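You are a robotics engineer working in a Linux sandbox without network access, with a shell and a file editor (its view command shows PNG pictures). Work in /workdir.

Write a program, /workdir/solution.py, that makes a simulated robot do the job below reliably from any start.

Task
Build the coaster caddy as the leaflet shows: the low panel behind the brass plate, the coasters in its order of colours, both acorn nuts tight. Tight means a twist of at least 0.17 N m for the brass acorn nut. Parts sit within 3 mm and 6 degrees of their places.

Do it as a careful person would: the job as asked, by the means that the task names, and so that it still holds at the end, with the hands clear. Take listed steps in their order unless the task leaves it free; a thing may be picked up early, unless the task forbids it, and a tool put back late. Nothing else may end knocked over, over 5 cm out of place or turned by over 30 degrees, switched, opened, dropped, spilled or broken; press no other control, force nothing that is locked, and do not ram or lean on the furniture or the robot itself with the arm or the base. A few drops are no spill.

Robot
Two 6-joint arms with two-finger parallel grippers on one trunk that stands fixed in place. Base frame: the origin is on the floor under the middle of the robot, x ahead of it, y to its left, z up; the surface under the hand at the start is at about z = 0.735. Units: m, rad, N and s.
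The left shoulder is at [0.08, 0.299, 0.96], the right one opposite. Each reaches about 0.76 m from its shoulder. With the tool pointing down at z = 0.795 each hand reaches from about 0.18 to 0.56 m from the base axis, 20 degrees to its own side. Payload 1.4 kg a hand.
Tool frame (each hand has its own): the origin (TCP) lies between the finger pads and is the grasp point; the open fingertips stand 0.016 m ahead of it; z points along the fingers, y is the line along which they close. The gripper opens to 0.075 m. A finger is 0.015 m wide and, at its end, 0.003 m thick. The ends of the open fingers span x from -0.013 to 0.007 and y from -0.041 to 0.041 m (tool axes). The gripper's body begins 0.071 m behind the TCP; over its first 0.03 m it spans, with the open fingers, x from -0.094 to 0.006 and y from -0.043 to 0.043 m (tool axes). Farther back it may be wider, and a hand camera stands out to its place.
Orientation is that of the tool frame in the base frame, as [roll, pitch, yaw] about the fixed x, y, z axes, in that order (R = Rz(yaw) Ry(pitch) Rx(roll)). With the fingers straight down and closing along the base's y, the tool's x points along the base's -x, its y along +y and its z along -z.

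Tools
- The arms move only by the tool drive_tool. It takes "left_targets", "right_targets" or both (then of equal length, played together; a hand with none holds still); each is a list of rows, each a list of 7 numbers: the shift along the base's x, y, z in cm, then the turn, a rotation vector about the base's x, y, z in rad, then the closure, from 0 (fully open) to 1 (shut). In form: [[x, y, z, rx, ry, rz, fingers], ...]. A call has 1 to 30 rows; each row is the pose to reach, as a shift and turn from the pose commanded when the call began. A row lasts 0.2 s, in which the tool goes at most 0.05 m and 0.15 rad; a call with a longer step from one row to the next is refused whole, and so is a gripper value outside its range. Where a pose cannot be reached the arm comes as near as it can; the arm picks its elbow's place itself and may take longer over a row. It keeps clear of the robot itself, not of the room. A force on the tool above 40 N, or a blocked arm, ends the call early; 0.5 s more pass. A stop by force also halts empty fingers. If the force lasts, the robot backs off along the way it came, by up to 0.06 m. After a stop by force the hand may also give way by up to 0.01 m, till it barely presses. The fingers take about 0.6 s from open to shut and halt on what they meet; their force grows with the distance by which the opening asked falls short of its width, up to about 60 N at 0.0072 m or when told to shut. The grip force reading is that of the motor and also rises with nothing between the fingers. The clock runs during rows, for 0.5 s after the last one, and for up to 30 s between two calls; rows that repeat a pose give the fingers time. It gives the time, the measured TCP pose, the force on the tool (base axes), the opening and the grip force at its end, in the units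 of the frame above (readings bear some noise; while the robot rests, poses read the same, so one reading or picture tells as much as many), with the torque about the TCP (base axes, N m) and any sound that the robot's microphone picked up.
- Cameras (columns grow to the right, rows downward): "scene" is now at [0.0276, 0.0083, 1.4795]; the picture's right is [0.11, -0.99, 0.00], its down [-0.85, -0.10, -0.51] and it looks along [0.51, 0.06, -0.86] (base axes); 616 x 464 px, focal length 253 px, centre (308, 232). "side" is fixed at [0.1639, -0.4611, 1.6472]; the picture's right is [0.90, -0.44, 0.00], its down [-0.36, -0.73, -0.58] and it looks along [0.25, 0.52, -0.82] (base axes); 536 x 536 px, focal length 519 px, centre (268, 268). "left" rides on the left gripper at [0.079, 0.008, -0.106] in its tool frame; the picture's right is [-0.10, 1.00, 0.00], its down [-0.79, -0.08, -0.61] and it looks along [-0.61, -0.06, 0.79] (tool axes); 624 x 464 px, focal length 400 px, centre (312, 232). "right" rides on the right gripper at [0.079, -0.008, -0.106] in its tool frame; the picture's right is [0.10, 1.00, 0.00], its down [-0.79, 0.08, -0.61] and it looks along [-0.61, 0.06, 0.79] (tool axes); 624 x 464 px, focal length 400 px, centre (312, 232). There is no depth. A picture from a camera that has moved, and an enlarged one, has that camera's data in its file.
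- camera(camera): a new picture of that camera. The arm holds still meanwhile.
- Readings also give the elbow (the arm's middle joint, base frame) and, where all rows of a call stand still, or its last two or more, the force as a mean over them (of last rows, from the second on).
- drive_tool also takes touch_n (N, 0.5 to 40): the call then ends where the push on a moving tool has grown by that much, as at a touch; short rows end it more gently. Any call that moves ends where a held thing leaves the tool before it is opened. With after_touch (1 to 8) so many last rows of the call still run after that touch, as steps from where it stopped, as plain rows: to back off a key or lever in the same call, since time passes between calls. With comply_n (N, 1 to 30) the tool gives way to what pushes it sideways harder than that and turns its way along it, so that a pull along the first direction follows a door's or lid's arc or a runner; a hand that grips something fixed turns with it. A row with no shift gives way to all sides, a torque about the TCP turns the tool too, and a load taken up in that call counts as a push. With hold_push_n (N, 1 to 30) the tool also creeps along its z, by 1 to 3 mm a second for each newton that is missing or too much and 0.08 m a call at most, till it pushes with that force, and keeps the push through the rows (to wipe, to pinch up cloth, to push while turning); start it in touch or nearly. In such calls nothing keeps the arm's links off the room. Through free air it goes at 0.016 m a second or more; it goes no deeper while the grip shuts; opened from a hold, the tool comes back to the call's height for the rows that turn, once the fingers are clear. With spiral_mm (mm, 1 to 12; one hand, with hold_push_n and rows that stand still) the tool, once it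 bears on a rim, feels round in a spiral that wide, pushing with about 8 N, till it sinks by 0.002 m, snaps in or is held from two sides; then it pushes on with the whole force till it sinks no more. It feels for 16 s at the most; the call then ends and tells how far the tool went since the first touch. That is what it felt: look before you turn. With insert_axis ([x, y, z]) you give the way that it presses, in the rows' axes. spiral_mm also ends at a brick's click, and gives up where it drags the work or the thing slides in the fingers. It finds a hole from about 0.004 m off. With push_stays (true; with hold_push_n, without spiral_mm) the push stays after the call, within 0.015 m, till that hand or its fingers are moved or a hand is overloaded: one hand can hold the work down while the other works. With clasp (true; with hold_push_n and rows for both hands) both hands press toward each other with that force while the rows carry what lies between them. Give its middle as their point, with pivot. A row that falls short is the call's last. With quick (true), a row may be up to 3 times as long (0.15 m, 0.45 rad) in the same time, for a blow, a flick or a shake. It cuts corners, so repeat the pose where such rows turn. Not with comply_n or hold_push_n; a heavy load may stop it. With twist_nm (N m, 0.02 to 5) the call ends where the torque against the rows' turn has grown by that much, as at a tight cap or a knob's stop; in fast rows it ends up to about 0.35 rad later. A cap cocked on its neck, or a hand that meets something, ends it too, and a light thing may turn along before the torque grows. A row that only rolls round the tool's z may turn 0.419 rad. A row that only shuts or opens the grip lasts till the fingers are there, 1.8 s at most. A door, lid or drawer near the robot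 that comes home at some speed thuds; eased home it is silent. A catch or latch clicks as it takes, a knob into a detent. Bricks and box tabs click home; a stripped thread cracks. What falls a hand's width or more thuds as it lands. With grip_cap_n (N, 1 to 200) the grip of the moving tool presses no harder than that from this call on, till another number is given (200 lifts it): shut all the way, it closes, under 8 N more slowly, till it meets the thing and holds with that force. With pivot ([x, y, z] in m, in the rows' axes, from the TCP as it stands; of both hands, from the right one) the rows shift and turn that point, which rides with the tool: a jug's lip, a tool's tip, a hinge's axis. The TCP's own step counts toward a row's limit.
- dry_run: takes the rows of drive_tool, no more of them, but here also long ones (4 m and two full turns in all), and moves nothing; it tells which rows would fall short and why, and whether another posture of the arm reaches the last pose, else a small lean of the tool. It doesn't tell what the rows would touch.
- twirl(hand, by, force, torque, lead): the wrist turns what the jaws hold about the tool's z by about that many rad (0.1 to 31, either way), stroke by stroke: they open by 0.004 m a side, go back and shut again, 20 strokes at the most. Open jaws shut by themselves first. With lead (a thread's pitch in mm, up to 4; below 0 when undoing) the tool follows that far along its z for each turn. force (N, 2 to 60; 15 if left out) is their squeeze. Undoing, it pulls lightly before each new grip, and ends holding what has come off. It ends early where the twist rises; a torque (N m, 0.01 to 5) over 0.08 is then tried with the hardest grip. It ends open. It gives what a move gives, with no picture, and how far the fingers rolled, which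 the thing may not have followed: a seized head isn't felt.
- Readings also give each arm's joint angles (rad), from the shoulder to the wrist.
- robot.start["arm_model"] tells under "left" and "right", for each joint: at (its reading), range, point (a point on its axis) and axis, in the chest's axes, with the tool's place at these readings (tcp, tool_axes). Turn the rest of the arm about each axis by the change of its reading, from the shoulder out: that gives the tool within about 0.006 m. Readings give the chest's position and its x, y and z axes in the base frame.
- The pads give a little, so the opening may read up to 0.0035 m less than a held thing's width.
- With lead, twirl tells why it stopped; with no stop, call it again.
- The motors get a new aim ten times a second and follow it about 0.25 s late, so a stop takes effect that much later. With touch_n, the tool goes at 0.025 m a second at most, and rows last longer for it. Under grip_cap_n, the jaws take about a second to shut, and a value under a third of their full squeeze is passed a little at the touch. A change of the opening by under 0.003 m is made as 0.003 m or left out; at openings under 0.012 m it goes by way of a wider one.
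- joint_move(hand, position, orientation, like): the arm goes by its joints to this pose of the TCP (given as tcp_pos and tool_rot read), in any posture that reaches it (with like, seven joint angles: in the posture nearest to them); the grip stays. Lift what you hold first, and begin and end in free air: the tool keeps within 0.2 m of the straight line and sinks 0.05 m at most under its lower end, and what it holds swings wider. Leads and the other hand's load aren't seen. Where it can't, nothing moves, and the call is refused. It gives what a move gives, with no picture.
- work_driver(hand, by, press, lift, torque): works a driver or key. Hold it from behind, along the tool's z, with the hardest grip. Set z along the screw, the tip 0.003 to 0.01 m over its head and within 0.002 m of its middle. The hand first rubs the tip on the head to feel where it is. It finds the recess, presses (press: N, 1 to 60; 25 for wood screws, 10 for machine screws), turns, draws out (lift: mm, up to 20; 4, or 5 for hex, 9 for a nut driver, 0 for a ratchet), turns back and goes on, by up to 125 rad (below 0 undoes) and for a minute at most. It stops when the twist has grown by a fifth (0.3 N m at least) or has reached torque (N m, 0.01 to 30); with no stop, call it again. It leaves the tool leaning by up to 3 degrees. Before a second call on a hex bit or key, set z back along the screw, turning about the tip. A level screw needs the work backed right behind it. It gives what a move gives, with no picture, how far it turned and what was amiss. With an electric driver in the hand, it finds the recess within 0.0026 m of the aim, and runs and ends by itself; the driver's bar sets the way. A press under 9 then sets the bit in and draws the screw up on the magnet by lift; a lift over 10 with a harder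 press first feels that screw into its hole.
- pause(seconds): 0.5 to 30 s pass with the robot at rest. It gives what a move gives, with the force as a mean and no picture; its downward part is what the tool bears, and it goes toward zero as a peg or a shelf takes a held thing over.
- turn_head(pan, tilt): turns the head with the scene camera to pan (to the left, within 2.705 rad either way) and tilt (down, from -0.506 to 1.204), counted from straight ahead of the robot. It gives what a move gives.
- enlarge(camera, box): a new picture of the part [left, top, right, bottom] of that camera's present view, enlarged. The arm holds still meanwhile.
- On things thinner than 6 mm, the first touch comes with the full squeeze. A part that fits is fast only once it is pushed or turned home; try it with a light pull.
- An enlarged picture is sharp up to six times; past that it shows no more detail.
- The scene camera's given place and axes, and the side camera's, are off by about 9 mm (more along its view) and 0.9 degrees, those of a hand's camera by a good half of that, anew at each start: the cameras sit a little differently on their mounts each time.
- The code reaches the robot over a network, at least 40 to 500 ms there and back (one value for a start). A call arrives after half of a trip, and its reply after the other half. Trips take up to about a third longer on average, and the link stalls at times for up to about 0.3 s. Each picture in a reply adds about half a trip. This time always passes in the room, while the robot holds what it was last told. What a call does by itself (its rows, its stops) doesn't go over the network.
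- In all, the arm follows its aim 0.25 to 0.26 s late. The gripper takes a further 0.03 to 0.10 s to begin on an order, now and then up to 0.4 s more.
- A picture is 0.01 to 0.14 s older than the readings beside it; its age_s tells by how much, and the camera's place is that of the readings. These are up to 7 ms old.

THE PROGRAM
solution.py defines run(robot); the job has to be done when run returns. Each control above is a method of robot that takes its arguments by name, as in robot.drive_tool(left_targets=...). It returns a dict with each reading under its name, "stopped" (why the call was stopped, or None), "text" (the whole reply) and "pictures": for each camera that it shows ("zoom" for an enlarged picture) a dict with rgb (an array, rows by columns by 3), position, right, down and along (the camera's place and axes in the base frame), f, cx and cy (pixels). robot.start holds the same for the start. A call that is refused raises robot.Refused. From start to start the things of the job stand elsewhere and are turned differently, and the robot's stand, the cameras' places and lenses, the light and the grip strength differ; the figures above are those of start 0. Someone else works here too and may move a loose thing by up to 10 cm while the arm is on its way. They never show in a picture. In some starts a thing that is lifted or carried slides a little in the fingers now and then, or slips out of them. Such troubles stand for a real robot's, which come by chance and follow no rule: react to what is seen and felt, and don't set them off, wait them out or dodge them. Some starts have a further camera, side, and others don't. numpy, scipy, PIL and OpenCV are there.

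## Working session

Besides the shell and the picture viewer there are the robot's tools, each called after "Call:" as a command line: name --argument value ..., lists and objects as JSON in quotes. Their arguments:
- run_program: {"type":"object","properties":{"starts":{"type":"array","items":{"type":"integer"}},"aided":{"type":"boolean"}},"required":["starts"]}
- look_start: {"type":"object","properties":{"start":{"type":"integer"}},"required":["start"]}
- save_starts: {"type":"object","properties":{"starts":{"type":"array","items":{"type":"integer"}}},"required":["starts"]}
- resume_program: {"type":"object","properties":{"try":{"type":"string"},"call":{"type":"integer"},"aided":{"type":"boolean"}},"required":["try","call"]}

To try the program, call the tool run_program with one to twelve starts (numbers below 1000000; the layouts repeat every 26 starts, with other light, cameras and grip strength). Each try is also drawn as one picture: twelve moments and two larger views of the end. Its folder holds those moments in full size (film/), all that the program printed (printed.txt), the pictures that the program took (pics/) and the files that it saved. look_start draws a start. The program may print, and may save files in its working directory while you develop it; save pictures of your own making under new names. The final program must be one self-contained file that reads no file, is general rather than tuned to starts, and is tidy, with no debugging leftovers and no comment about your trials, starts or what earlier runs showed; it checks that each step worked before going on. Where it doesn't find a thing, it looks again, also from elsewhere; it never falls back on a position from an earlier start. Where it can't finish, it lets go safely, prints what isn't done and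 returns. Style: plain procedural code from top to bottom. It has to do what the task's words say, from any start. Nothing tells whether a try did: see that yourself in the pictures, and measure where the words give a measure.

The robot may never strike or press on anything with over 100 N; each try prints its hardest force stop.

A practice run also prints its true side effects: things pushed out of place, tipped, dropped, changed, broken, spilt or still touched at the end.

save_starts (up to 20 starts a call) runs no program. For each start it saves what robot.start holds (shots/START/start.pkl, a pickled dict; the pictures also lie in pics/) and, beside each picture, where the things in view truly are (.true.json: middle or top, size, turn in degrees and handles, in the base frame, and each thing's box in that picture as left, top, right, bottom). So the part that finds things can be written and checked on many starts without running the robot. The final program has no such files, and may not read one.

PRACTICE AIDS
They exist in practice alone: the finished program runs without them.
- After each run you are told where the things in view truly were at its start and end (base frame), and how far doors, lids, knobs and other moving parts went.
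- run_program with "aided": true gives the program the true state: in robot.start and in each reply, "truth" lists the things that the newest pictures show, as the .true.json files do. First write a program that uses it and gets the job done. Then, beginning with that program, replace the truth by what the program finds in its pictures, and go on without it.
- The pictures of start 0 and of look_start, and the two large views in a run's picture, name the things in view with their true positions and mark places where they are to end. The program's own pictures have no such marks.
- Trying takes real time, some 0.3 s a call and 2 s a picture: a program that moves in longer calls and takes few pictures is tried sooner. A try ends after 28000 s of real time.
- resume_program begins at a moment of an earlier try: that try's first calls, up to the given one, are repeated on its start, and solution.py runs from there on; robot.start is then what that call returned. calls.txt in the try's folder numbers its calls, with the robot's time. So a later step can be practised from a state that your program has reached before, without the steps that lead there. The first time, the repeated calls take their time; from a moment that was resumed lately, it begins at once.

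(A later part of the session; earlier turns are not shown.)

```bash
cd /workdir; cat src/p3_arms.py src/p4_moves.py
```

```text
# ---------------------------------------------------------------- the arms and their errors

JOINT_LOW = np.array([-2.583, -1.536, 0.035, -1.536, 0.035, -2.059])
JOINT_HIGH = np.array([3.019, 2.059, 3.054, 1.536, 3.107, 2.059])
JOINT_POINTS = np.array([[0, 0, -40.9], [20, 0, 0], [20, 0, 264], [-40, 0, 509], [-40, 0, 583], [-40, 0, 583]])
LINK_MASSES = np.array([1.2, 1.0, 0.4, 0.3, 0.7])
UPPER_ARM, FOREARM, FOREARM_BEND, WRIST = 264.0, np.hypot(60, 245), np.arctan2(-60, 245), 74.0
TOOL_LENGTH, TOOL_ASIDE, FULL_GAP = 166.3, 44.0, 75.0

# What makes a hand lie elsewhere than it is read, as parts of one vector that the pictures refine:
# the joints' zero, sag and backlash, the arm's stand, the tool's seat, and a rest that soon passes.
OFFSET, SAG, LASH, STAND, TOOL, REST = [slice(6 * k, 6 * k + 6) for k in range(6)]
USUAL_ERRORS = np.radians([0] * 6 + [0, 0.04, 0.16, 0.6, 0.6, 0.6] + [0.11] * 6 + [0] * 18)
REST_SPREAD = np.radians([0.05, 0.04, 0.04, 0.06, 0.08, 0.08])
ERROR_SPREAD = np.r_[np.radians([2.5] * 6 + [0, 0.05, 0.1, 0.4, 0.4, 0.4] + [0.04] * 6), [15, 15, 8],
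                     np.radians([0.7, 0.7, 1.2]), [1] * 3, np.radians([0.4] * 3), REST_SPREAD]
ERROR_DRIFT = np.r_[np.radians([0.01] * 6), [0] * 12, [0.03] * 3, [0] * 15]


class Unfinished(Exception):
    """A step of the job did not work."""


class Slipped(Exception):
    """A load has left the fingers."""


def chain(side, joints):
    """Points and axes of the joints, and the tool's pose, in the frame of the shoulder."""
    axes = np.array([[0, 0, -side], [0, 1, 0], [0, 1, 0], [0, 1, 0], [-side, 0, 0], [0, 1, 0]], float)
    turns, points, T = Rotation.from_rotvec(axes * joints[:, None]).as_matrix(), JOINT_POINTS.copy(), np.eye(4)
    for k, point in enumerate(JOINT_POINTS):
        points[k], axes[k] = apply(T, point), T[:3, :3] @ axes[k]
        T = T @ pose(point - turns[k] @ point, turns[k])
    home = pose((TOOL_ASIDE - 40, -side * TOOL_LENGTH, 583), [[1, 0, 0], [0, 0, -side], [0, side, 0]])
    return points, axes, T @ home


def solve_joints(side, T):
    """The joints that put the tool at T in the frame of the shoulder, or None."""
    wrist = T[:3, 3] - TOOL_LENGTH * T[:3, 2] - TOOL_ASIDE * T[:3, 0]
    bearing = np.arctan2(wrist[1], wrist[0])
    ahead = np.cos(bearing) * T[0, 2] + np.sin(bearing) * T[1, 2]
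    aside = np.cos(bearing) * T[1, 2] - np.sin(bearing) * T[0, 2]
    lean = np.arctan2(ahead, T[2, 2]) % (2 * np.pi)
    out, up = np.hypot(*wrist[:2]) - 20 - WRIST * np.sin(lean), wrist[2] - WRIST * np.cos(lean)
    cosine = (out ** 2 + up ** 2 - UPPER_ARM ** 2 - FOREARM ** 2) / (2 * UPPER_ARM * FOREARM)
    if abs(cosine) > 1:
        return None
    bend = np.arccos(cosine)
    shoulder = np.arctan2(out, up) - np.arctan2(FOREARM * np.sin(bend), UPPER_ARM + FOREARM * cosine)
    elbow = bend - FOREARM_BEND
    joints = np.array([-side * bearing, shoulder, elbow, lean - shoulder - elbow,
                       np.arccos(np.clip(-side * aside, -1, 1)), 0])
    roll = chain(side, joints)[2][:3, :3].T @ T[:3, :3]
    joints[5] = -side * np.arctan2(roll[1, 0], roll[0, 0])
    return joints


def gravity_torques(side, joints):
    points, axes, T = chain(side, joints)
    centres = np.r_[(points[1:4] + points[2:5]) / 2, [points[4], apply(T, np.array([-30, 0, -100]))]]
    carried = LINK_MASSES * (np.arange(5) >= np.arange(6)[:, None] - 1)
    levers = (carried[..., None] * (centres - points[:, None])).sum(1) / 1000
    return 9.8 * (axes[:, 1] * levers[:, 0] - axes[:, 0] * levers[:, 1])


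def lag_after(arm, change, torques):
    """On which side of its backlash each link stands after the motors have turned by change."""
    dragged = np.clip(arm.lag - change / np.maximum(arm.errors[LASH], 5e-4), -1, 1)
    return np.where(np.abs(torques) > 0.08, np.sign(torques), dragged)


def joint_errors(arm, joints, lag=None):
    return (arm.errors[OFFSET] + arm.errors[REST] + arm.errors[SAG] * gravity_torques(arm.side, joints)
            + arm.errors[LASH] * (arm.lag if lag is None else lag))


def true_chain(arm, joints):
    """Where the joints and the hand really are at these joint readings."""
    points, axes, T = chain(arm.side, joints + joint_errors(arm, joints))
    stand = arm.stand @ motion(arm.errors[STAND])
    return apply(stand, points), axes @ stand[:3, :3].T, stand @ T @ motion(arm.errors[TOOL])


def joints_for(arm, T):
    """The joint readings at which the hand is really at T, or None if that is out of reach."""
    stand = arm.stand @ motion(arm.errors[STAND])
    real = solve_joints(arm.side, inverse(stand) @ T @ inverse(motion(arm.errors[TOOL])))
    if real is None:
        return None
    joints = real - joint_errors(arm, real - arm.errors[OFFSET])
    lag = lag_after(arm, 6 * (joints - arm.joints), gravity_torques(arm.side, joints))
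    joints = real - joint_errors(arm, joints, lag)
    return joints if joint_room(joints) > 0.01 else None


def reachable(arm, poses):
    """The joint readings for these poses of the hand, up to the first that is out of reach."""
    return list(itertools.takewhile(lambda joints: joints is not None, (joints_for(arm, T) for T in poses)))


def joint_room(joints):
    """How far the arm is from the nearest joint stop or from being stretched out."""
    return min((joints - JOINT_LOW).min(), (JOINT_HIGH - joints).min(), (joints[2] + FOREARM_BEND - 0.25) / 3)


def error_slopes(arm):
    """How the hand moves, in its own axes, for a change in each of the errors."""
    points, axes, T = true_chain(arm, arm.joints)
    stand = arm.stand @ motion(arm.errors[STAND])
    joints = np.r_[np.cross(axes, T[:3, 3] - points).T, axes.T]
    shifted = np.r_[stand[:3, :3], np.zeros((3, 3))]
    turned = np.r_[np.cross(stand[:3, :3].T, T[:3, 3] - stand[:3, 3]).T, stand[:3, :3]]
    own = np.kron(np.eye(2), T[:3, :3].T)
    joints, sag = own @ joints, gravity_torques(arm.side, arm.joints)
    return np.c_[joints, joints * sag, joints * arm.lag, own @ shifted, own @ turned, np.eye(6), joints]


def hand_covariance(arm):
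    H = error_slopes(arm)
    return H @ arm.doubt @ H.T + spread(0.1, 0.02)


def learn_errors(arm, covariance):
    """Kalman update of the arm's errors from its hand's fitted pose and that pose's covariance."""
    before = arm.errors
    for _ in range(3):
        H, expected = error_slopes(arm), hand_covariance(arm)
        gain = arm.doubt @ H.T @ np.linalg.inv(expected)
        arm.errors = before + gain @ (between(true_chain(arm, arm.joints)[2], arm.hand.pose)
                                      + H @ (arm.errors - before))
    arm.doubt = arm.doubt - gain @ (expected - covariance) @ gain.T + np.diag(ERROR_DRIFT ** 2)


def camera_pose(picture):
    axes = np.array([picture["right"], picture["down"], picture["along"]]).T
    return pose(1000 * np.array(picture["position"]), Rotation.from_matrix(axes).as_matrix())


def read_tool(reply, name):
    return pose(1000 * np.array(reply[name + "_tcp_pos"]),
                Rotation.from_euler("xyz", reply[name + "_tool_rot"]).as_matrix())


def new_arm(start, name, side):
    shoulder = pose(1000 * np.array(start["chest position"]) + (60, 300 * side, 0))
    hand = new_thing(name + " hand", gripper_shape())
    mount = inverse(read_tool(start, name)) @ camera_pose(start["pictures"][name])
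    return Record(name=name, side=side, shoulder=shoulder, stand=shoulder, hand=hand, errors=USUAL_ERRORS,
                  doubt=np.diag(ERROR_SPREAD ** 2), eye=new_thing(name + " eye", None, mount, hand),
                  fingers=[new_thing(f"{name} finger {s}", finger_shape(s), parent=hand) for s in (-1, 1)],
                  links=[new_thing(f"{name} link {k}", link_shape(length))
                         for k, length in enumerate((UPPER_ARM, FOREARM, WRIST))]
                  + [new_thing(name + " camera", shape([], plain=[box((68, 98), (-22, 22), (-135, -100), ROBOT)]),
                               parent=hand)],
                  grip=new_thing(name + " grip", None, parent=hand), load=None, opening=FULL_GAP,
                  joints=np.zeros(6), lag=np.zeros(6), command=read_tool(start, name))


def follow(arm, joints):
    """Brings the arm's model to these joint readings."""
    kept = np.ones(len(arm.errors))
    kept[REST] = np.exp(-np.abs(joints - arm.joints) / 0.02)
    arm.errors, arm.doubt = arm.errors * kept, arm.doubt * np.outer(kept, kept)
    arm.doubt[REST, REST] += np.diag((1 - kept[REST] ** 2) * REST_SPREAD ** 2)
    arm.lag = lag_after(arm, joints - arm.joints, gravity_torques(arm.side, joints))
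    points, axes, arm.hand.pose = true_chain(arm, joints)
    arm.joints = joints
    for link, a, b, axis in zip(arm.links, points[1:4], points[2:5], axes[1:4]):
        link.pose = pose(a, np.c_[axis, np.cross(unit(b - a), axis), unit(b - a)])


def take_readings(cell, reply):
    for arm in cell.arms:
        arm.read = read_tool(reply, arm.name)
        arm.gap, arm.twist = 1000 * reply[arm.name + "_finger_gap"], reply[arm.name + "_ft_torque"][2]
        joints = solve_joints(arm.side, inverse(arm.shoulder) @ arm.read)
        follow(arm, np.delete(reply[arm.name + "_joint angles"], 2) if joints is None else joints)
        for s, finger in zip((-1, 1), arm.fingers):
            finger.pose = pose((0, s * arm.gap / 2, 0))


def rows_for(arm, targets):
    """Rows of drive_tool for tool poses as the robot reads them."""
    turns = Rotation.from_matrix([T[:3, :3] @ arm.command[:3, :3].T for T in targets]).as_rotvec()
    closure = float(np.clip(1 - arm.opening / FULL_GAP, 0, 1))
    return [[*map(float, (T[:3, 3] - arm.command[:3, 3]) / 10), *map(float, turn), closure]
            for T, turn in zip(targets, turns)]


def as_read(arm, joints):
    return arm.shoulder @ chain(arm.side, joints)[2]


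def drive(cell, arm, targets, touching=False, **options):
    """Sends the tool through poses as the robot reads them. Tells whether it got to the last one.

    The next move counts from where the tool came to rest, which makes up for sag and friction.
    After a move that ends touching something, it counts from where the tool was sent.
    """
    for first in range(0, len(targets), 30):
        some = targets[first:first + 30]
        reply = cell.robot.drive_tool(**{arm.name + "_targets": rows_for(arm, some)}, **options)
        short = reply["stopped"] or "out of reach" in reply["text"]
        for T in some[:-1]:
            passed = solve_joints(arm.side, inverse(arm.shoulder) @ T)
            if not short and passed is not None and np.linalg.norm(T[:3, 3] - some[-1][:3, 3]) > 5:
                follow(arm, passed)
        take_readings(cell, reply)
        arm.command = arm.read if short or not touching and first + 30 >= len(targets) else some[-1]
        if short and arm.load:
            take_readings(cell, cell.robot.pause(seconds=1))
        if any(holder.load and holder.gap < 2 for holder in cell.arms):
            raise Slipped
        if short:
            return False
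    return True


# ---------------------------------------------------------------- clearance and routes

BODY_SPHERES = np.array(
    [(x, y, -87, 19) for x in (-80, -56, -32, -8) for y in (-33, -11, 11, 33)]
    + [(-44, 0, z, 36) for z in (-125, -155, -185)]
    + [(83, 0, -116, 21), (55, 0, -125, 12), (35, 0, -128, 12), (12, 0, -132, 14)], float)
TRAVEL_ROOM, ARM_ROOM = 12.0, 70.0


def surroundings():
    """Space to keep out of: the leaflet behind the mat, the neighbours beside it, the table."""
    return new_thing("surroundings", shape([], plain=[
        box((185, 500), (-900, 900), (-50, 330), UNKNOWN), box((-200, 185), (400, 900), (-50, 80), UNKNOWN),
        box((-260, 185), (-900, 900), (-80, -9), UNKNOWN)]))


def robot_shape():
    """The plate on which the arms stand, their feet and the post of the head."""
    feet = [box((0, 120), (y - 60, y + 60), (840, 895), ROBOT) for y in (-300, 300)]
    return shape([], plain=[box((-100, 165), (-450, 450), (700, 840), ROBOT),
                            box((-60, 50), (-50, 50), (840, 1500), ROBOT), *feet])


def hand_spheres(gap, load=None):
    """Spheres (x, y, z, radius) in the tool frame that cover the hand and what it holds."""
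    levels = np.linspace(15, -71, 12)
    near, far, outer = [np.interp(-levels, -FINGER_SECTIONS[:, 0], FINGER_SECTIONS[:, k]) for k in (1, 2, 3)]
    finger = np.array([(x, gap / 2 + y, z, 1) for z, a, b, thick in zip(levels, near, far, outer)
                       for x in np.linspace(a, b, 2 + int((a - b) / 10))
                       for y in (1, np.interp(x, (b - 1, max(b, -13)), (2 if z > -40 else thick / 2, thick - 1)))])
    parts = [BODY_SPHERES, finger, finger * (1, -1, 1, 1)]
    if load is not None:
        points = apply(load.parent.pose @ load.pose, load.shape.middle[load.shape.paint[:, 0] < 0])
        parts.append(np.c_[points, np.zeros(len(points))])
    return np.concatenate(parts)


def arm_spheres(arm, joints, of_hand):
    """Spheres that cover the links and the hand, in the board's frame."""
    points, _, T = true_chain(arm, joints)
    links = np.concatenate([np.linspace(points[k], points[k + 1], n)[1:] for k, n in ((1, 5), (2, 6), (3, 2))])
    return np.r_[np.c_[links, np.full(len(links), 42)], np.c_[apply(T, of_hand[:, :3]), of_hand[:, 3]]]


def room_to_things(spheres, things, enough=30.0):
    """The least distance from the spheres to the things, up to enough."""
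    room = enough
    for thing in things:
        local, radius = apply(inverse(place_of(thing)), spheres[:, :3]), spheres[:, 3]
        near = np.maximum(thing.shape.low - local, local - thing.shape.high).max(1) - radius < room
        local, radius = local[near], radius[near]
        for s in thing.shape.solids if len(local) else ():
            outside = np.linalg.norm(np.maximum(np.maximum(s.low - local, local - s.high), 0), axis=1)
            near = outside - radius <= max(room, 0)
            if near.any():
                distance = np.maximum(depth_in([s], local[near]), np.where(outside > 0, outside, -1e3)[near])
                room = min(room, (distance - radius[near]).min())
    return room


def coarse_spheres(spheres):
    return np.r_[spheres[spheres[:, 3] > 5], spheres[spheres[:, 3] <= 5][::12]]


def room_between(spheres, others):
    a, b = coarse_spheres(spheres), coarse_spheres(others)
    return (np.linalg.norm(a[:, None, :3] - b[:, :3], axis=2) - a[:, 3:] - b[:, 3]).min()


def other_arm(cell, arm):
    return cell.arms[arm is cell.arms[0]]


def present_spheres(arm):
    return arm_spheres(arm, arm.joints, hand_spheres(arm.gap, arm.load))


def obstacles(cell, *but):
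    return [t for t in [*cell.things.values(), cell.surroundings, cell.body]
            if not any(t is x for x in (*but, *[arm.load for arm in cell.arms]))]


def joint_line(a, b, step):
    return np.linspace(a, b, 2 + int(np.abs(b - a).max() / step))[1:]


def find_route(cell, arm, goal):
    """Joint poses that lead to the goal clear of everything, or None. Only near its ends may a route be tight."""
    of_hand, things = hand_spheres(arm.gap if arm.load else arm.opening, arm.load), obstacles(cell)
    other = present_spheres(other_arm(cell, arm))
    ends = [arm_spheres(arm, joints, of_hand) for joints in (arm.joints, goal)]
    rooms = [room_to_things(spheres, things, 60) for spheres in ends]
    if rooms[1] < 3 or room_between(ends[1], other) < ARM_ROOM:
        return None
    wanted = min(TRAVEL_ROOM + 2 * np.sqrt(np.trace(hand_covariance(arm)[:3, :3])), 50)
    wanted_between = min(ARM_ROOM, room_between(ends[0], other)) - 2

    def is_clear(path):
        spheres = np.array([arm_spheres(arm, joints, of_hand) for joints in path])
        if room_between(spheres.reshape(-1, 4), other) < wanted_between:
            return False
        near_ends = [room - 2 + np.linalg.norm((spheres - end)[..., :3], axis=2) / 8 for room, end in zip(rooms, ends)]
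        spheres[..., 3] += np.minimum(wanted, np.minimum(*near_ends))
        return room_to_things(spheres.reshape(-1, 4), things, 1) > 0

    random, drawn_in = np.random.default_rng(0), np.array([0, -0.3, 0, 0, 0, 0])
    detours = [[np.clip(arm.joints + (goal - arm.joints) * share + size * (drawn_in + random.normal(0, 0.3, 6)),
                        JOINT_LOW + 0.05, JOINT_HIGH - 0.05) for share in shares]
               for size in np.linspace(0.2, 2, 60) for shares in ([0.5], [0.1, 0.9])]
    for height in (40, 80, 130):
        over = [joints_for(arm, raised(true_chain(arm, joints)[2], height)) for joints in (arm.joints, goal)]
        detours += [via for via in (over[:1], over[1:], over) if all(joints is not None for joints in via)]
    routes = [[arm.joints, *via, goal] for via in [[], *detours] if all(joint_room(j) > 0 for j in via)]
    routes.sort(key=lambda r: np.linalg.norm(np.diff(r, axis=0) * (2, 2, 2, 1, 1, 0.5), axis=1).sum())
    for route in routes:
        if all(is_clear(joint_line(a, b, step)) for step in (0.3, 0.025) for a, b in zip(route, route[1:])):
            return route
    return None


def eased(count):
    """Shares of a way for so many rows, starting and ending gently."""
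    return (1 - np.cos(np.pi * np.arange(1, count + 1) / count)) / 2


def route_poses(arm, route):
    targets = []
    for a, b in zip(route, route[1:]):
        poses = [as_read(arm, joints) for joints in np.linspace(a, b, 9)]
        steps = np.array([between(A, B) for A, B in zip(poses, poses[1:])])
        count = 8 * (np.linalg.norm(steps.reshape(-1, 2, 3), axis=2) / (25, 0.08)).max()
        targets += [as_read(arm, a + (b - a) * share) for share in eased(2 + int(count))]
    return targets


def travel(cell, arm, T):
    """Takes the hand to T through free air, moving the other arm aside if need be."""
    goal = joints_for(arm, T)
    route = None if goal is None else find_route(cell, arm, goal)
    if route is None and goal is not None and other_arm(cell, arm).load is None:
        park(cell, other_arm(cell, arm))
        route = find_route(cell, arm, goal)
    return route is not None and drive(cell, arm, route_poses(arm, route) + [as_read(arm, goal)])


def park(cell, arm):
    goal = solve_joints(arm.side, tool_pose((170, 130 * arm.side, 50), 0, 10))
    if np.abs(goal - arm.joints).max() < 0.05:
        return True
    route = find_route(cell, arm, goal)
    return route is not None and drive(cell, arm, route_poses(arm, route))


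def straight(cell, arm, T, speed=8.0, rest=1, **options):
    """Moves the hand in a straight line to T, by about speed mm a row."""
    start = arm.hand.pose
    step = between(start, T)
    count = 1 + int(max(np.linalg.norm(step[:3]) / speed, np.linalg.norm(step[3:]) / 0.07))
    path = [joints_for(arm, start @ motion(step * share)) for share in eased(count)]
    if path[-1] is None:
        return False
    targets = [as_read(arm, joints) for joints in path if joints is not None]
    return drive(cell, arm, targets + targets[-1:] * rest, **options)


# ---------------------------------------------------------------- looking

def hand_things(arm):
    return [arm.hand, *arm.fingers]


def everything(cell):
    return [*cell.things.values(), *[t for arm in cell.arms for t in hand_things(arm) + arm.links]]


def hand_view(cell, arm):
    return new_view(cell.robot.camera(camera=arm.name)["pictures"][arm.name], arm.eye)


def looking_at(arm, point, yaw, pitch, distance):
    """The hand's pose that shows a point just beyond the fingertips in its camera."""
    T = tool_pose((0, 0, 0), yaw, pitch)
    sight = apply(T @ arm.eye.pose, distance * unit(np.array([0, -0.23, 1])))
    return pose(np.array(point) - sight, T[:3, :3])


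def scene_view(cell, points):
    """An enlarged picture from the head of the part of the room in which the points lie."""
    pixels = project(cell.overview, np.array(points, float))
    half = cell.overview.size * np.clip(((np.ptp(pixels, axis=0) + 12) / cell.overview.size).max(), 1 / 6, 1) / 2
    middle = np.clip((pixels.min(0) + pixels.max(0)) / 2, half, cell.overview.size - half)
    low, high = middle - half, middle + half
    reply = cell.robot.enlarge(camera="scene", box=[int(x) for x in (*low, *high)])
    return new_view(reply["pictures"]["zoom"], cell.overview.eye)


def corners_of(low, high):
    return np.array(list(itertools.product(*zip(low, high))), float)


def find_board(cell):
    """Finds the board with the head's camera, which places the robot in the board's frame."""
    things, board = list(cell.things.values()), cell.things["board"]
    for attempt, (pan, tilt) in enumerate([(0, 1.0), (0.25, 0.95), (-0.25, 0.95), (0, 0.85)]):
        cell.robot.turn_head(pan=pan, tilt=tilt)
        picture = cell.robot.camera(camera="scene")["pictures"]["scene"]
        eye = new_thing("head", None, camera_pose(picture), cell.body)
        cell.overview, cell.body.pose = new_view(picture, eye), upright(-470, 0, -744)
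        rough_fit(cell.overview, things, [], cell.body, spread((50, 100, 10), (0.5, 0.5, 3)), attempt)
        camera, stand = place_of(eye), cell.body.pose
        cell.body.pose = upright(stand[0, 3], stand[1, 3], -744, np.degrees(np.arctan2(stand[1, 0], stand[0, 0])))
        put(eye, camera, cell.body)
        view = scene_view(cell, corners_of((-200, -400, 0), (200, 400, 100)))
        if fit([view], things, things, [(eye, spread(15, 1.5))], rounds=9).share[board.name] > 0.5:
            stand = place_of(eye) @ inverse(camera_pose(picture))
            camera, yaw = place_of(eye), np.degrees(np.arctan2(stand[1, 0], stand[0, 0]))
            middle = apply(inverse(stand), np.zeros(3))
            cell.body.pose = inverse(upright(middle[0], middle[1], 744, -yaw))
            put(eye, camera, cell.body)
            for arm in cell.arms:
                arm.stand = cell.body.pose @ arm.shoulder
                follow(arm, arm.joints)
            return
    raise Unfinished("the board with the kit was not found")


def find_mount(arm, view):
    """Finds where the camera sits on the hand from the fingers in its picture."""
    steps = grid_steps(span(18, 2), span(14, 1), span(20, 2))
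    nominal, own = arm.eye.pose, hand_things(arm)
    arm.eye.pose = nominal @ motion(steps[sweep(view, own, arm.fingers, arm.eye, steps, 2).argmax()])
    if fit([view], own, arm.fingers, [(arm.eye, spread(4, 0.3))]).overall > 0.6:
        return True
    arm.eye.pose = nominal
    return False


def locate_hand(cell, arm, view):
    """Finds the hand on the board while its place is still unsure, and learns from it."""
    things, covariance = list(cell.things.values()), hand_covariance(arm)
    for seed in range(3):
        arm.hand.pose = true_chain(arm, arm.joints)[2]
        if seed or np.trace(covariance[:3, :3]) > 9:
            rough_fit(view, things, hand_things(arm), arm.hand, covariance + spread(2, 0.3), seed)
        found = fit([view], everything(cell), things, [(arm.hand, spread(8, 2))], rounds=8)
        if found.overall > 0.55:
            measured = np.linalg.inv(found.covariance[arm.hand.name] + spread(0.1, 0.02))
            doubt = np.linalg.inv(measured + np.linalg.inv(covariance))
            expected = true_chain(arm, arm.joints)[2]
            arm.hand.pose = expected @ motion(doubt @ measured @ between(expected, arm.hand.pose))
            learn_errors(arm, doubt)
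            return True
    arm.hand.pose = true_chain(arm, arm.joints)[2]
    return False


def calibrate(cell, arm):
    """Looks at the board from several postures to learn how the arm differs from its readings."""
    mounted, located = False, 0
    for y, yaw, pitch, distance in [(140, 0, 20, 400), (150, -45, 25, 350), (60, -90, 20, 330), (200, 35, 15, 330),
                                    (200, 0, 0, 300), (40, -20, 45, 300), (100, -60, 5, 320), (150, 0, 35, 300)]:
        if located < 6 and travel(cell, arm, looking_at(arm, (0, y * arm.side, 20), yaw * arm.side, pitch, distance)):
            view = hand_view(cell, arm)
            mounted = mounted or find_mount(arm, view)
            located += mounted and locate_hand(cell, arm, view)
    if located < 3:
        raise Unfinished(f"the {arm.name} hand's camera did not find the board")


def new_cell(robot):
    """All that is known of the robot and the things around it."""
    cell = Record(robot=robot, things=kit(), surroundings=surroundings(), overview=None,
                  body=new_thing("robot", robot_shape(), upright(-470, 0, -744)),
                  arms=[new_arm(robot.start, "left", 1), new_arm(robot.start, "right", -1)])
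    for arm in cell.arms:
        arm.stand = cell.body.pose @ arm.shoulder
    take_readings(cell, robot.start)
    return cell
```

```bash
cd /workdir; cat src/p5_looking.py src/p6_planning.py
```

```text
# ---------------------------------------------------------------- measuring with all cameras

IN_PLACE = spread((0.6, 0.6, 0.3), (0.4, 0.4, 0.6))
IN_HAND = spread((0.8, 0.15, 0.8), (0.15, 0.8, 0.15))
AFTER_SLIDE = spread((2, 0.15, 2), (0.15, 2, 0.15))
ALONG_PADS = np.array([1, 0, 1, 0, 1, 0])
BASE_DRIFT = spread((0.7, 0.7, 0.01), (0.01, 0.01, 0.4))
HEAD_DRIFT = spread(0.3, 0.03)
SEEN, RECOGNISED = 0.35, 0.5  # the share of a thing's edges that confirms it, and that tells it from others


def extent(thing, T=None):
    """The corners of the box around a thing, where it is or at T."""
    return apply(place_of(thing) if T is None else T, corners_of(thing.shape.low, thing.shape.high))


def riders(cell, frame):
    return [t for t in cell.things.values() if rides_with(t, frame)]


def refine(cell, views, loose=()):
    """Fits the hands, the base and the loose frames to the views, and learns from it."""
    arms = [arm for arm in cell.arms if arm.load or any(view.eye is arm.eye for view in views)]
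    free = [(cell.things["base"], BASE_DRIFT), (cell.overview.eye, HEAD_DRIFT), *loose]
    free += [(arm.hand, hand_covariance(arm)) for arm in arms]
    found = fit(views, everything(cell), list(cell.things.values()), free, first_reach=10)
    for arm in arms:
        learn_errors(arm, found.covariance[arm.hand.name])
    return found


def tally(found, things):
    """How many edge pieces of these things were found, and how many should show."""
    return sum(found.count[t.name] * found.share[t.name] for t in things), sum(found.count[t.name] for t in things)


def is_seen(found, things, share=SEEN):
    good, count = tally(found, things)
    return count >= 12 and good > share * count


def peaks(steps, scores, count, gap):
    """The best scores with their steps, each at least gap away from the others."""
    best = []
    while len(best) < count and scores.max() > 0.05:
        best.append((scores.max(), steps[scores.argmax()]))
        scores = scores * (np.linalg.norm((steps - best[-1][1]) * np.repeat([1, 40], 3), axis=1) > gap)
    return best


def snap(cell, views, frame, steps, doubt, found):
    """Where what rides with a frame matches poorly, moves the frame by a step that matches clearly better."""
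    things, own, start = everything(cell), riders(cell, frame), frame.pose
    good, count = tally(found, own)
    if good > 0.88 * count:
        return False
    trials = [((good + 8) / max(count, 1) + 0.04, start)]
    for _, step in peaks(steps, sum(sweep(view, things, own, frame, steps, 1.5) for view in views), 5, 5):
        frame.pose = start @ motion(step)
        good, shown = tally(fit(views, things, own, [(frame, doubt)], rounds=5, first_reach=6), own)
        trials.append((good / max(count, shown, 12), frame.pose))
    frame.pose = max(trials, key=lambda trial: trial[0])[1]
    return frame.pose is not start


def pictures(cell, arms, points):
    """A view from each of these hands, and one of the points from the head."""
    return [hand_view(cell, arm) for arm in arms] + [scene_view(cell, points)]


def information(cell, eye, frames):
    """How much a picture from a hand's camera would tell about the frames."""
    view = Record(f=400.0, eye=eye, centre=np.array([311.5, 231.5]), size=np.array([624, 464]))
    things = everything(cell)
    e = expected_edges(view, things, [t for t in cell.things.values() if t.name != "board"])
    J = edge_slopes(view, e, things, frames) * np.minimum(e.contrast, 0.6)[:, None]
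    return J.T @ J / (1 + len(J) / 400)


def viewpoints(cell, arm, poses, point):
    """Where the other hand best sees how this arm's load stands to the base, clear of its poses."""
    watcher, was = other_arm(cell, arm), [(a.hand, a.hand.pose) for a in cell.arms]
    busy = np.concatenate([arm_spheres(arm, joints, hand_spheres(30, arm.load))
                           for joints in [arm.joints, *[joints_for(arm, T) for T in poses]] if joints is not None])
    arm.hand.pose = poses[0]
    frames = [arm.grip, arm.hand, watcher.hand]
    known = information(cell, arm.eye, frames) + np.linalg.inv(block_diag(IN_HAND, *[spread(0.7, 0.15)] * 2))
    lever = apply(inverse(poses[0]), np.array(point, float))
    slopes = np.r_[np.c_[np.eye(3), np.cross(np.eye(3), lever).T], np.c_[np.zeros((3, 3)), 50 * np.eye(3)]]
    slopes, options = np.c_[slopes, slopes, np.zeros((6, 6))], []
    for yaw, pitch in itertools.product(range(-120, 31, 15), (10, 25, 40)):
        for distance in (220, 270, 330, 400):
            T = looking_at(watcher, point, yaw * watcher.side, pitch, distance)
            joints = joints_for(watcher, T)
            if joints is None or joint_room(joints) < 0.05:
                continue
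            spheres = arm_spheres(watcher, joints, hand_spheres(FULL_GAP))
            if room_between(spheres, busy) > ARM_ROOM + 10 and room_to_things(spheres, obstacles(cell)) > 20:
                watcher.hand.pose = T
                doubt = slopes @ np.linalg.inv(known + information(cell, watcher.eye, frames)) @ slopes.T
                options.append((np.sqrt(np.trace(doubt)) + 0.02 * np.abs(joints - watcher.joints).max(), T))
                break
    for hand, T in was:
        hand.pose = T
    return [T for _, T in sorted(options, key=lambda option: option[0])]


def watch(cell, arm, poses, point):
    """Brings the other hand to where it sees the point. Returns the hands that look on."""
    watcher = other_arm(cell, arm)
    watcher.opening = FULL_GAP
    if any(travel(cell, watcher, T) for T in viewpoints(cell, arm, poses, point)[:4]):
        return [arm, watcher]
    park(cell, watcher)
    return [arm]


# ---------------------------------------------------------------- searching

def is_loose(thing):
    """Tells whether a thing has been dropped, so that it may lean or lie."""
    return thing.dropped and thing.parent is None


def leeway(thing, tipped):
    """The steps by which a free thing may be off its supposed place, and its doubt after the best one."""
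    thin = thing.shape.high - thing.shape.low < (20 if tipped else 10)
    turns = [span(9 * thin[1], 3), span(9 * thin[0], 3), span(0 if is_nut(thing) else 6, 3)]
    if tipped:
        return grid_steps(span(12, 2), span(12, 2), span(12, 4), *turns), spread(2, 2)
    doubt = spread((2, 2, 0.1), (0.2 + thin[1], 0.2 + thin[0], 2))
    return grid_steps(span(12, 2), span(12, 2), [0], *turns), doubt


def is_nut(thing):
    return thing.name.endswith("nut")


def resting(thing, T):
    """The pose T, raised or lowered until the thing touches the mat."""
    return raised(T, -min(apply(T, s.corners)[:, 2].min() for s in thing.shape.solids))


def lying(nut, x, y, yaw, tilt):
    """The pose of a nut that rests on the mat at x, y, tipped backward by tilt and then turned by yaw."""
    return resting(nut, upright(x, y, 0, yaw) @ motion(np.radians([0, 0, 0, 0, -tilt, 0])) @ pose(-NUT_MIDDLE))


def fit_lie(cell, views, nut):
    """Fits a nut to the views in the lie that matches best, favouring the supposed one and the upright one."""
    things, supposed, (x, y, _) = everything(cell), nut.pose, apply(nut.pose, NUT_MIDDLE)
    shifts, guesses, trials = grid_steps(span(10, 1), span(10, 1)), [], []
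    for yaw, tilt in [(heading(supposed), 0), (0, 180), *itertools.product(range(0, 360, 24), (90, 120, 150))]:
        nut.pose = lying(nut, x, y, yaw, tilt)
        steps = shifts @ block_diag(nut.pose[:3, :3], np.eye(3))
        scores = sum(sweep(view, things, [nut], nut, steps, 1.5) for view in views)
        guesses.append((scores.max(), nut.pose @ motion(steps[scores.argmax()])))
    for T in [supposed, guesses[0][1], *[T for _, T in sorted(guesses, key=lambda guess: -guess[0])[:5]]]:
        nut.pose, stands = T, tilt_of(T) < 10
        found = fit(views, things, [nut], [(nut, leeway(nut, False)[1] if stands else spread(1.5, 8))], first_reach=8)
        good, count = tally(found, [nut])
        trials.append((good / (count + 10) + 0.08 * stands + 0.04 * (T is supposed), nut.pose, found))
    _, best, found = max(trials, key=lambda trial: trial[0])
    nut.pose = min((best @ upright(yaw=turn) for turn in range(0, 360, 3)), key=lambda T: angle_between(T, supposed))
    return found


def look_at(cell, arms, thing):
    """Measures a thing that stands free. Tells whether it is still there."""
    views, was = pictures(cell, arms, extent(thing)), thing.pose
    steps, doubt = leeway(thing, is_loose(thing) and not is_nut(thing))
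    found = refine(cell, views, [(thing, doubt)])
    if is_loose(thing) and is_nut(thing):
        return is_seen(fit_lie(cell, views, thing), [thing])
    there, fitted = is_seen(found, [thing]), thing.pose
    if thing.parent is None and snap(cell, views, thing, steps, doubt, found):
        if is_possible(cell, thing) and is_seen(refine(cell, views, [(thing, doubt)]), [thing], RECOGNISED):
            return True
    thing.pose = fitted if there else was
    return there


def outlooks(cell, point):
    """Views of the mat around a point: from the head, then from each hand in turn."""
    for arm in cell.arms:
        park(cell, arm)
    yield scene_view(cell, corners_of(point - (130, 130, 0), point + (130, 130, 130)))
    for y in (-200, 200):
        yield scene_view(cell, corners_of((-190, y - 200, 0), (190, y + 200, 50)))
    for arm in sorted(cell.arms, key=lambda arm: -arm.side * point[1]):
        for yaw in (-25, 25, -75):
            if travel(cell, arm, looking_at(arm, point + (0, 0, 30), yaw * arm.side, 25, 350)):
                yield hand_view(cell, arm)
        park(cell, arm)


def recognise(cell, thing, view, steps, doubt, share=RECOGNISED):
    """Tells whether the view shows a thing about where it has been put, and fits it there."""
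    own = riders(cell, thing)
    found = fit([view], everything(cell), own, [(thing, doubt)])
    if snap(cell, [view], thing, steps, doubt, found):
        found = fit([view], everything(cell), own, [(thing, doubt)])
    if is_loose(thing) and is_nut(thing) and is_seen(found, own):
        found = fit_lie(cell, [view], thing)
    return is_seen(found, own, share)


def room_around(cell, thing, points, *but):
    return room_to_things(np.c_[points, np.zeros(len(points))], obstacles(cell, *riders(cell, thing), *but))


def is_possible(cell, thing):
    """Tells whether a thing would stand clear of the others where it has been put."""
    edges = thing.shape.middle
    return (room_around(cell, thing, apply(thing.pose, (edges + edges.mean(0)) / 2)) > -1
            and room_around(cell, thing, apply(raised(thing.pose, 4), edges)) > -2.5)


def stances(thing, tipped):
    """The ways in which a thing may stand, or else lean, as poses over the origin."""
    if not tipped:
        return [upright(z=level) for level in ((BLOCK_HEIGHT, 0) if thing.name == "handle" else (0,))]
    lengthwise = np.eye(6)[3 + np.argmax((thing.shape.high - thing.shape.low)[:2])]
    return [resting(thing, motion(np.radians(s * tilt) * lengthwise)) for tilt in range(15, 91, 15) for s in (-1, 1)]


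def likely_places(cell, thing, view, tipped):
    """The poses on the mat at which a thing would best match the view."""
    own, yaw, places = riders(cell, thing), heading(place_of(thing)), []
    mat = new_thing("mat", shape([], plain=[box((-900, 900), (-900, 900), (-9, 0), MAT)]))
    seen = cast(view, pixel_grid(np.zeros(2), view.size, 400), [mat]).point[:, :2].clip((-175, -370), (175, 370))
    centre, reach = (seen.max(0) + seen.min(0)) / 2, np.ptp(seen, axis=0) / 2
    middle = cast(view, view.size[None] * (0.5, 0.35), [mat]).point[0, :2].clip((-175, -370), (175, 370))
    grid = grid_steps(span(reach[0], 3), span(reach[1], 3), yaw=span(0 if is_nut(thing) else 42, 6))
    grid[:, :2] += centre - middle
    for stance in stances(thing, tipped):
        put(thing, upright(*middle, 0, yaw) @ stance, None)
        steps = grid @ block_diag(*[thing.pose[:3, :3]] * 2)
        places += [(score, thing.pose @ motion(step))
                   for score, step in peaks(steps, sweep(view, [*own, mat], own, thing, steps, 2), 8, 20)]
    return [T for _, T in sorted(places, key=lambda place: -place[0])[:16]]


def look_for(cell, thing, view, seat=None, tipped=False):
    """Tells whether a view shows a thing: on or over its seat, where it was, or anywhere on the mat."""
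    was, parent = place_of(thing), thing.parent
    if seat is not None:
        thing.parent, thing.pose, way = cell.things["base"], seat, handling(thing.name)
        heights = grid_steps(z=np.arange(0, way.mouth, 2))
        if recognise(cell, thing, view, heights, 2 * way.play, SEEN if parent else RECOGNISED):
            return True
    put(thing, was, parent)
    for T in ([] if parent else [was]) + likely_places(cell, thing, view, tipped):
        put(thing, T, None)
        if recognise(cell, thing, view, *leeway(thing, tipped)) and is_possible(cell, thing):
            return True
    put(thing, was, parent)
    return False


def check_base(cell, found):
    """Tells whether a fit agrees with the base's place. Where it doesn't, looks for the base."""
    base = cell.things["base"]
    good, count = tally(found, riders(cell, base))
    if count < 100 or good > SEEN * count:
        return True
    look_for(cell, base, scene_view(cell, extent(base) * (2, 2, 1)))
    return False


def find(cell, thing, seat=None):
    """Looks for a thing from one place after another: standing, and if it has been dropped also tipped over."""
    for tipped in (False, True) if thing.dropped and not is_nut(thing) else (False,):
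        for view in outlooks(cell, place_of(thing)[:3, 3] * (1, 1, 0)):
            check_base(cell, refine(cell, [view]))
            if look_for(cell, thing, view, seat, tipped):
                return
    raise Unfinished(f"the {thing.name} is nowhere to be seen on the board")


def name_coasters(cell):
    """Tells the coasters in the rack apart: the two reddest are burgundy, the two greenest green."""
    coasters = [cell.things.pop(f"coaster {k}") for k in range(6)]
    view = scene_view(cell, np.concatenate([extent(coaster) for coaster in coasters]))
    pixels = pixel_grid(np.zeros(2), view.size - 1, 30000)
    owner = cast(view, pixels, coasters + everything(cell)).owner
    redness = tones(view.image)[pixels[:, 1].astype(int), pixels[:, 0].astype(int), 1]
    if min((owner == k).sum() for k in range(6)) < 20:
        raise Unfinished("the coasters' colours cannot be seen")
    ranks = np.argsort([np.median(redness[owner == k]) for k in range(6)]).reshape(3, 2)
    for pair, colour, code in zip(ranks, ("green", "black", "burgundy"), (GREEN, BLACK, WINE)):
        for which, k in zip(("first", "second"), sorted(pair)):
            name = f"{which} {colour} coaster"
            cell.things[name] = new_thing(name, coaster_shape(code), coasters[k].pose)


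def find_nuts(cell):
    for name in ("right nut", "left nut"):
        cell.things[name] = new_thing(name, nut_shape(), upright(z=-100))
        find(cell, cell.things[name])


# ---------------------------------------------------------------- how parts are held

def slab_grips(across, spots, pitches):
    """Ways to hold a part by its faces: (hand in the part's frame, cost) for spots (along, up, cost)."""
    return [(tool_pose((along * (across == "y"), along * (across == "x"), up), yaw + 90 * (across == "x"), pitch),
             cost + (pitch / 50) ** 2 * 0.3)
            for along, up, cost in spots for yaw in (0, 180) for pitch in pitches]


def nut_grip(yaw, pitch):
    """The hand in a nut's frame when the fingertips hold its knurled wall."""
    return tool_pose(NUT_MIDDLE, yaw, pitch) @ pose((0, 0, -11.5))


def way_of(width, grips, mouth, entry, play, drops=(0,), turns=(0, 180), bite=4, twist=0, on_rod=False,
           squeeze=200, back=0, short=0):
    """How a kind of part is handled.

    width: between the fingers; mouth: how high over its seat it meets the opening that takes it;
    entry: from where it comes to that; play: how far it may lie off its seat; drops: how high over
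    its seat it may be let go; turns: which ways round it may sit; bite: how deep it is surely in;
    twist: by how much it is turned before it is let go; on_rod: whether it slides down over a rod;
    squeeze: the grip's force while it slides in; back: how far the hand holds back meanwhile, as
    friction bends the wrist ahead and would wedge the part; short: how far short of its seat it is
    let go, as the opening fingers nudge it ahead.
    """
    return Record(width=width, grips=grips, mouth=mouth, entry=entry, play=play, drops=drops, turns=turns,
                  bite=bite, twist=twist, on_rod=on_rod, squeeze=squeeze, back=back, short=short)


def handling(name):
    if name.endswith("end"):
        spots = [(0, 86, 0), (0, 105, 0.5), (-22, 78, 0.6), (22, 78, 0.6), (-42, 52, 2), (42, 52, 2)]
        return way_of(16, slab_grips("y", spots, range(0, 56, 5)), ROD_TOP - FLOOR, (0, 0, 32),
                      spread((0.6, 0.6, 2), (0.2, 0.2, 1)), turns=[0], on_rod=True, squeeze=10, back=2.5)
    if name.endswith("panel"):
        tall = name.startswith("tall")
        spots = [(y, up, (y / 40) ** 2 + (up > 50) / 2)
                 for y in range(-45, 46, 15) for up in ((44, 58) if tall else (33,))]
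        return way_of(6, slab_grips("x", spots, range(-55, 56, 5)), SHOULDER, (-28, 0, 95) if tall else (-10, 0, 25),
                      spread((0.3, 0.7, 2), (0.5, 0.2, 0.2)), drops=range(0, 25, 6))
    if name.endswith("coaster"):
        spots = [(x, 81, (x / 35) ** 2) for x in range(-30, 31, 10)]
        return way_of(6, slab_grips("y", spots, range(0, 56, 5)), RIB_TOP - FLOOR, (0, 0, 92),
                      spread((1, 0.4, 2), (2, 0.5, 0.4)), short=0.7)
    if name.endswith("nut"):
        grips = [(nut_grip(yaw, pitch), pitch / 100) for yaw in range(0, 360, 20) for pitch in (25, 35, 45)]
        return way_of(24.5, grips, ROD_TOP - NUT_SEAT - THREAD_LENGTH, (0, 0, 25), spread((0.3, 0.3, 1), 0.1),
                      turns=range(0, 360, 20), bite=3, twist=-30)
    spots = [(y, up, (y / 35) ** 2 + (up - 14) / 8) for y in range(-45, 46, 15) for up in (14, 18)]
    return way_of(26, slab_grips("x", spots, range(-55, 56, 5)), ROD_TOP - FLOOR - END_HEIGHT, (0, 0, 15),
                  spread((1, 1, 2), (0.7, 0.7, 0.5)), on_rod=True)


def opening_for(way):
    return way.width + 9


def hover_height(thing, grip):
    """How far over its grip the hand is clear of a thing."""
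    return thing.shape.high[2] - grip[2, 3] + 30


def above(T, height):
    """The hand's pose T, drawn upward by height along the faces of its fingers."""
    return pose(height * unit((0, 0, 1) - T[2, 1] * T[:3, 1])) @ T


def grip_room(arm, joints, of_hand, things):
    """The room around a hand that grips. The fingertips may come close to the mat."""
    spheres = arm_spheres(arm, joints, of_hand)
    if (spheres[:, 2] - spheres[:, 3]).min() < 1.5:
        return 0
    spheres[:, 2] = np.maximum(spheres[:, 2], 9)
    return room_to_things(spheres, things, 8)


def plan_move(cell, thing, start, goals, way, failed, bound=np.inf):
    """The best way for one hand to take a thing from start to one of the goals, or None."""
    things, plans, best = obstacles(cell, thing), [], None
    of_hand = hand_spheres(opening_for(way))
    for arm, (grip, cost) in itertools.product(cell.arms, way.grips):
        taking = joints_for(arm, start @ grip)
        over = None if taking is None else joints_for(arm, above(start @ grip, hover_height(thing, grip) + 10))
        cost += sum(plan.arm is arm and apart(plan.grip, grip) < 8 for plan in failed)
        for goal in goals if over is not None else ():
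            mouth = raised(goal, way.mouth + 5)
            stations = pose(way.entry) @ mouth, mouth, mouth @ upright(yaw=way.twist)
            stops = reachable(arm, (T @ grip for T in stations))
            if len(stops) == 3:
                reach = min(joint_room(j) for j in (taking, over, *stops))
                plans.append(Record(arm=arm, grip=grip, goal=goal, way=way, taking=taking,
                                    cost=cost + 0.08 / reach + 0.1 * np.abs(over - stops[0]).max()))
    for plan in sorted(plans, key=lambda p: p.cost):
        if plan.cost > bound:
            break
        arm, base_cost = plan.arm, plan.cost
        room = min(grip_room(arm, plan.taking, of_hand, things),
                   room_to_things(arm_spheres(arm, plan.taking, BODY_SPHERES), [new_thing("", thing.shape, start)], 8))
        for drop in way.drops if room > 2 else ():
            giving = joints_for(arm, raised(plan.goal @ plan.grip, drop))
            least = 0 if giving is None else min(room, grip_room(arm, giving, of_hand, things))
            if least > 2 and base_cost + 8 / least - 1 + drop / 12 < bound:
                plan.cost, plan.drop = base_cost + 8 / least - 1 + drop / 12, drop
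                best, bound = plan, plan.cost
    return best


def clear_spots(cell, thing, spots):
    """Those of the poses on the mat at which a thing would stand clear of all else."""
    return [spot for spot in spots if room_around(cell, thing, apply(raised(spot, 15), thing.shape.middle)) > 12]


def plan_righting(cell, nut, failed):
    """The move that turns a fallen nut farthest towards upright, or that at least takes it to an open spot."""
    way, tilt, up = handling(nut.name), tilt_of(nut.pose), nut.pose[:3, 2]
    nut.pose = lying(nut, *apply(nut.pose, NUT_MIDDLE)[:2], np.degrees(np.arctan2(-up[1], -up[0])), tilt)
    grips = [(nut_grip(yaw, pitch + sign * tilt), 0)
             for yaw, sign in ((0, -1), (180, 1)) for pitch in range(-40, 51, 10)]
    turning = way_of(way.width, grips, 0, (0, 0, 50), way.play)
    for turn in (90, 70, 50, 0):
        spots = [lying(nut, x, y, yaw, max(tilt - turn, 0))
                 for x, y in ((-115, -40), (-115, 60), (-30, -305), (115, -200)) for yaw in range(0, 360, 45)]
        plan = plan_move(cell, nut, nut.pose, clear_spots(cell, nut, spots), turning, failed)
        if plan:
            return plan
    return None


def plan_part(cell, thing, seat, failed):
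    """The next move of a part: to its seat, or else to a free spot from which that can be reached."""
    way, start = handling(thing.name), place_of(thing)
    if is_nut(thing) and tilt_of(start) > 30:
        return plan_righting(cell, thing, failed)
    goals = [seat @ upright(yaw=turn) for turn in way.turns]
    direct = plan_move(cell, thing, start, goals, way, failed)
    best, bound = direct, 12 if direct is None else direct.cost - 1 - 15 / way.width
    staging = way_of(way.width, way.grips, 0, (0, 0, 40), way.play)
    spots = [upright(-108, y, 0, yaw) for y in (20, -10, 50) for yaw in (0, 90, -90)]
    for spot in clear_spots(cell, thing, spots) if bound > 0 else ():
        second = plan_move(cell, thing, spot, goals, way, [], bound)
        first = second and plan_move(cell, thing, start, [spot], staging, failed, bound - second.cost)
        if first:
            best, bound = first, first.cost + second.cost
    return best


def assembly():
    """The parts in the leaflet's order, each with its seat on the base: for a nut, the start of its thread."""
    seats = {"right end": upright(0, -ROD_Y, FLOOR), "left end": upright(0, ROD_Y, FLOOR, 180),
             "tall panel": upright(GROOVE_X, 0, FLOOR), "low panel": upright(-GROOVE_X, 0, FLOOR)}
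    for k, colour in enumerate(("black", "green", "burgundy")):
        for which, side in (("first", -1), ("second", 1)):
            seats[f"{which} {colour} coaster"] = upright(0, side * (k + 0.5) * SLOT_PITCH, FLOOR)
    seats["handle"] = upright(0, 0, FLOOR + END_HEIGHT)
    for name, y in (("right nut", -ROD_Y), ("left nut", ROD_Y)):
        seats[name] = upright(0, y, NUT_SEAT + THREAD_LENGTH)
    return seats
```

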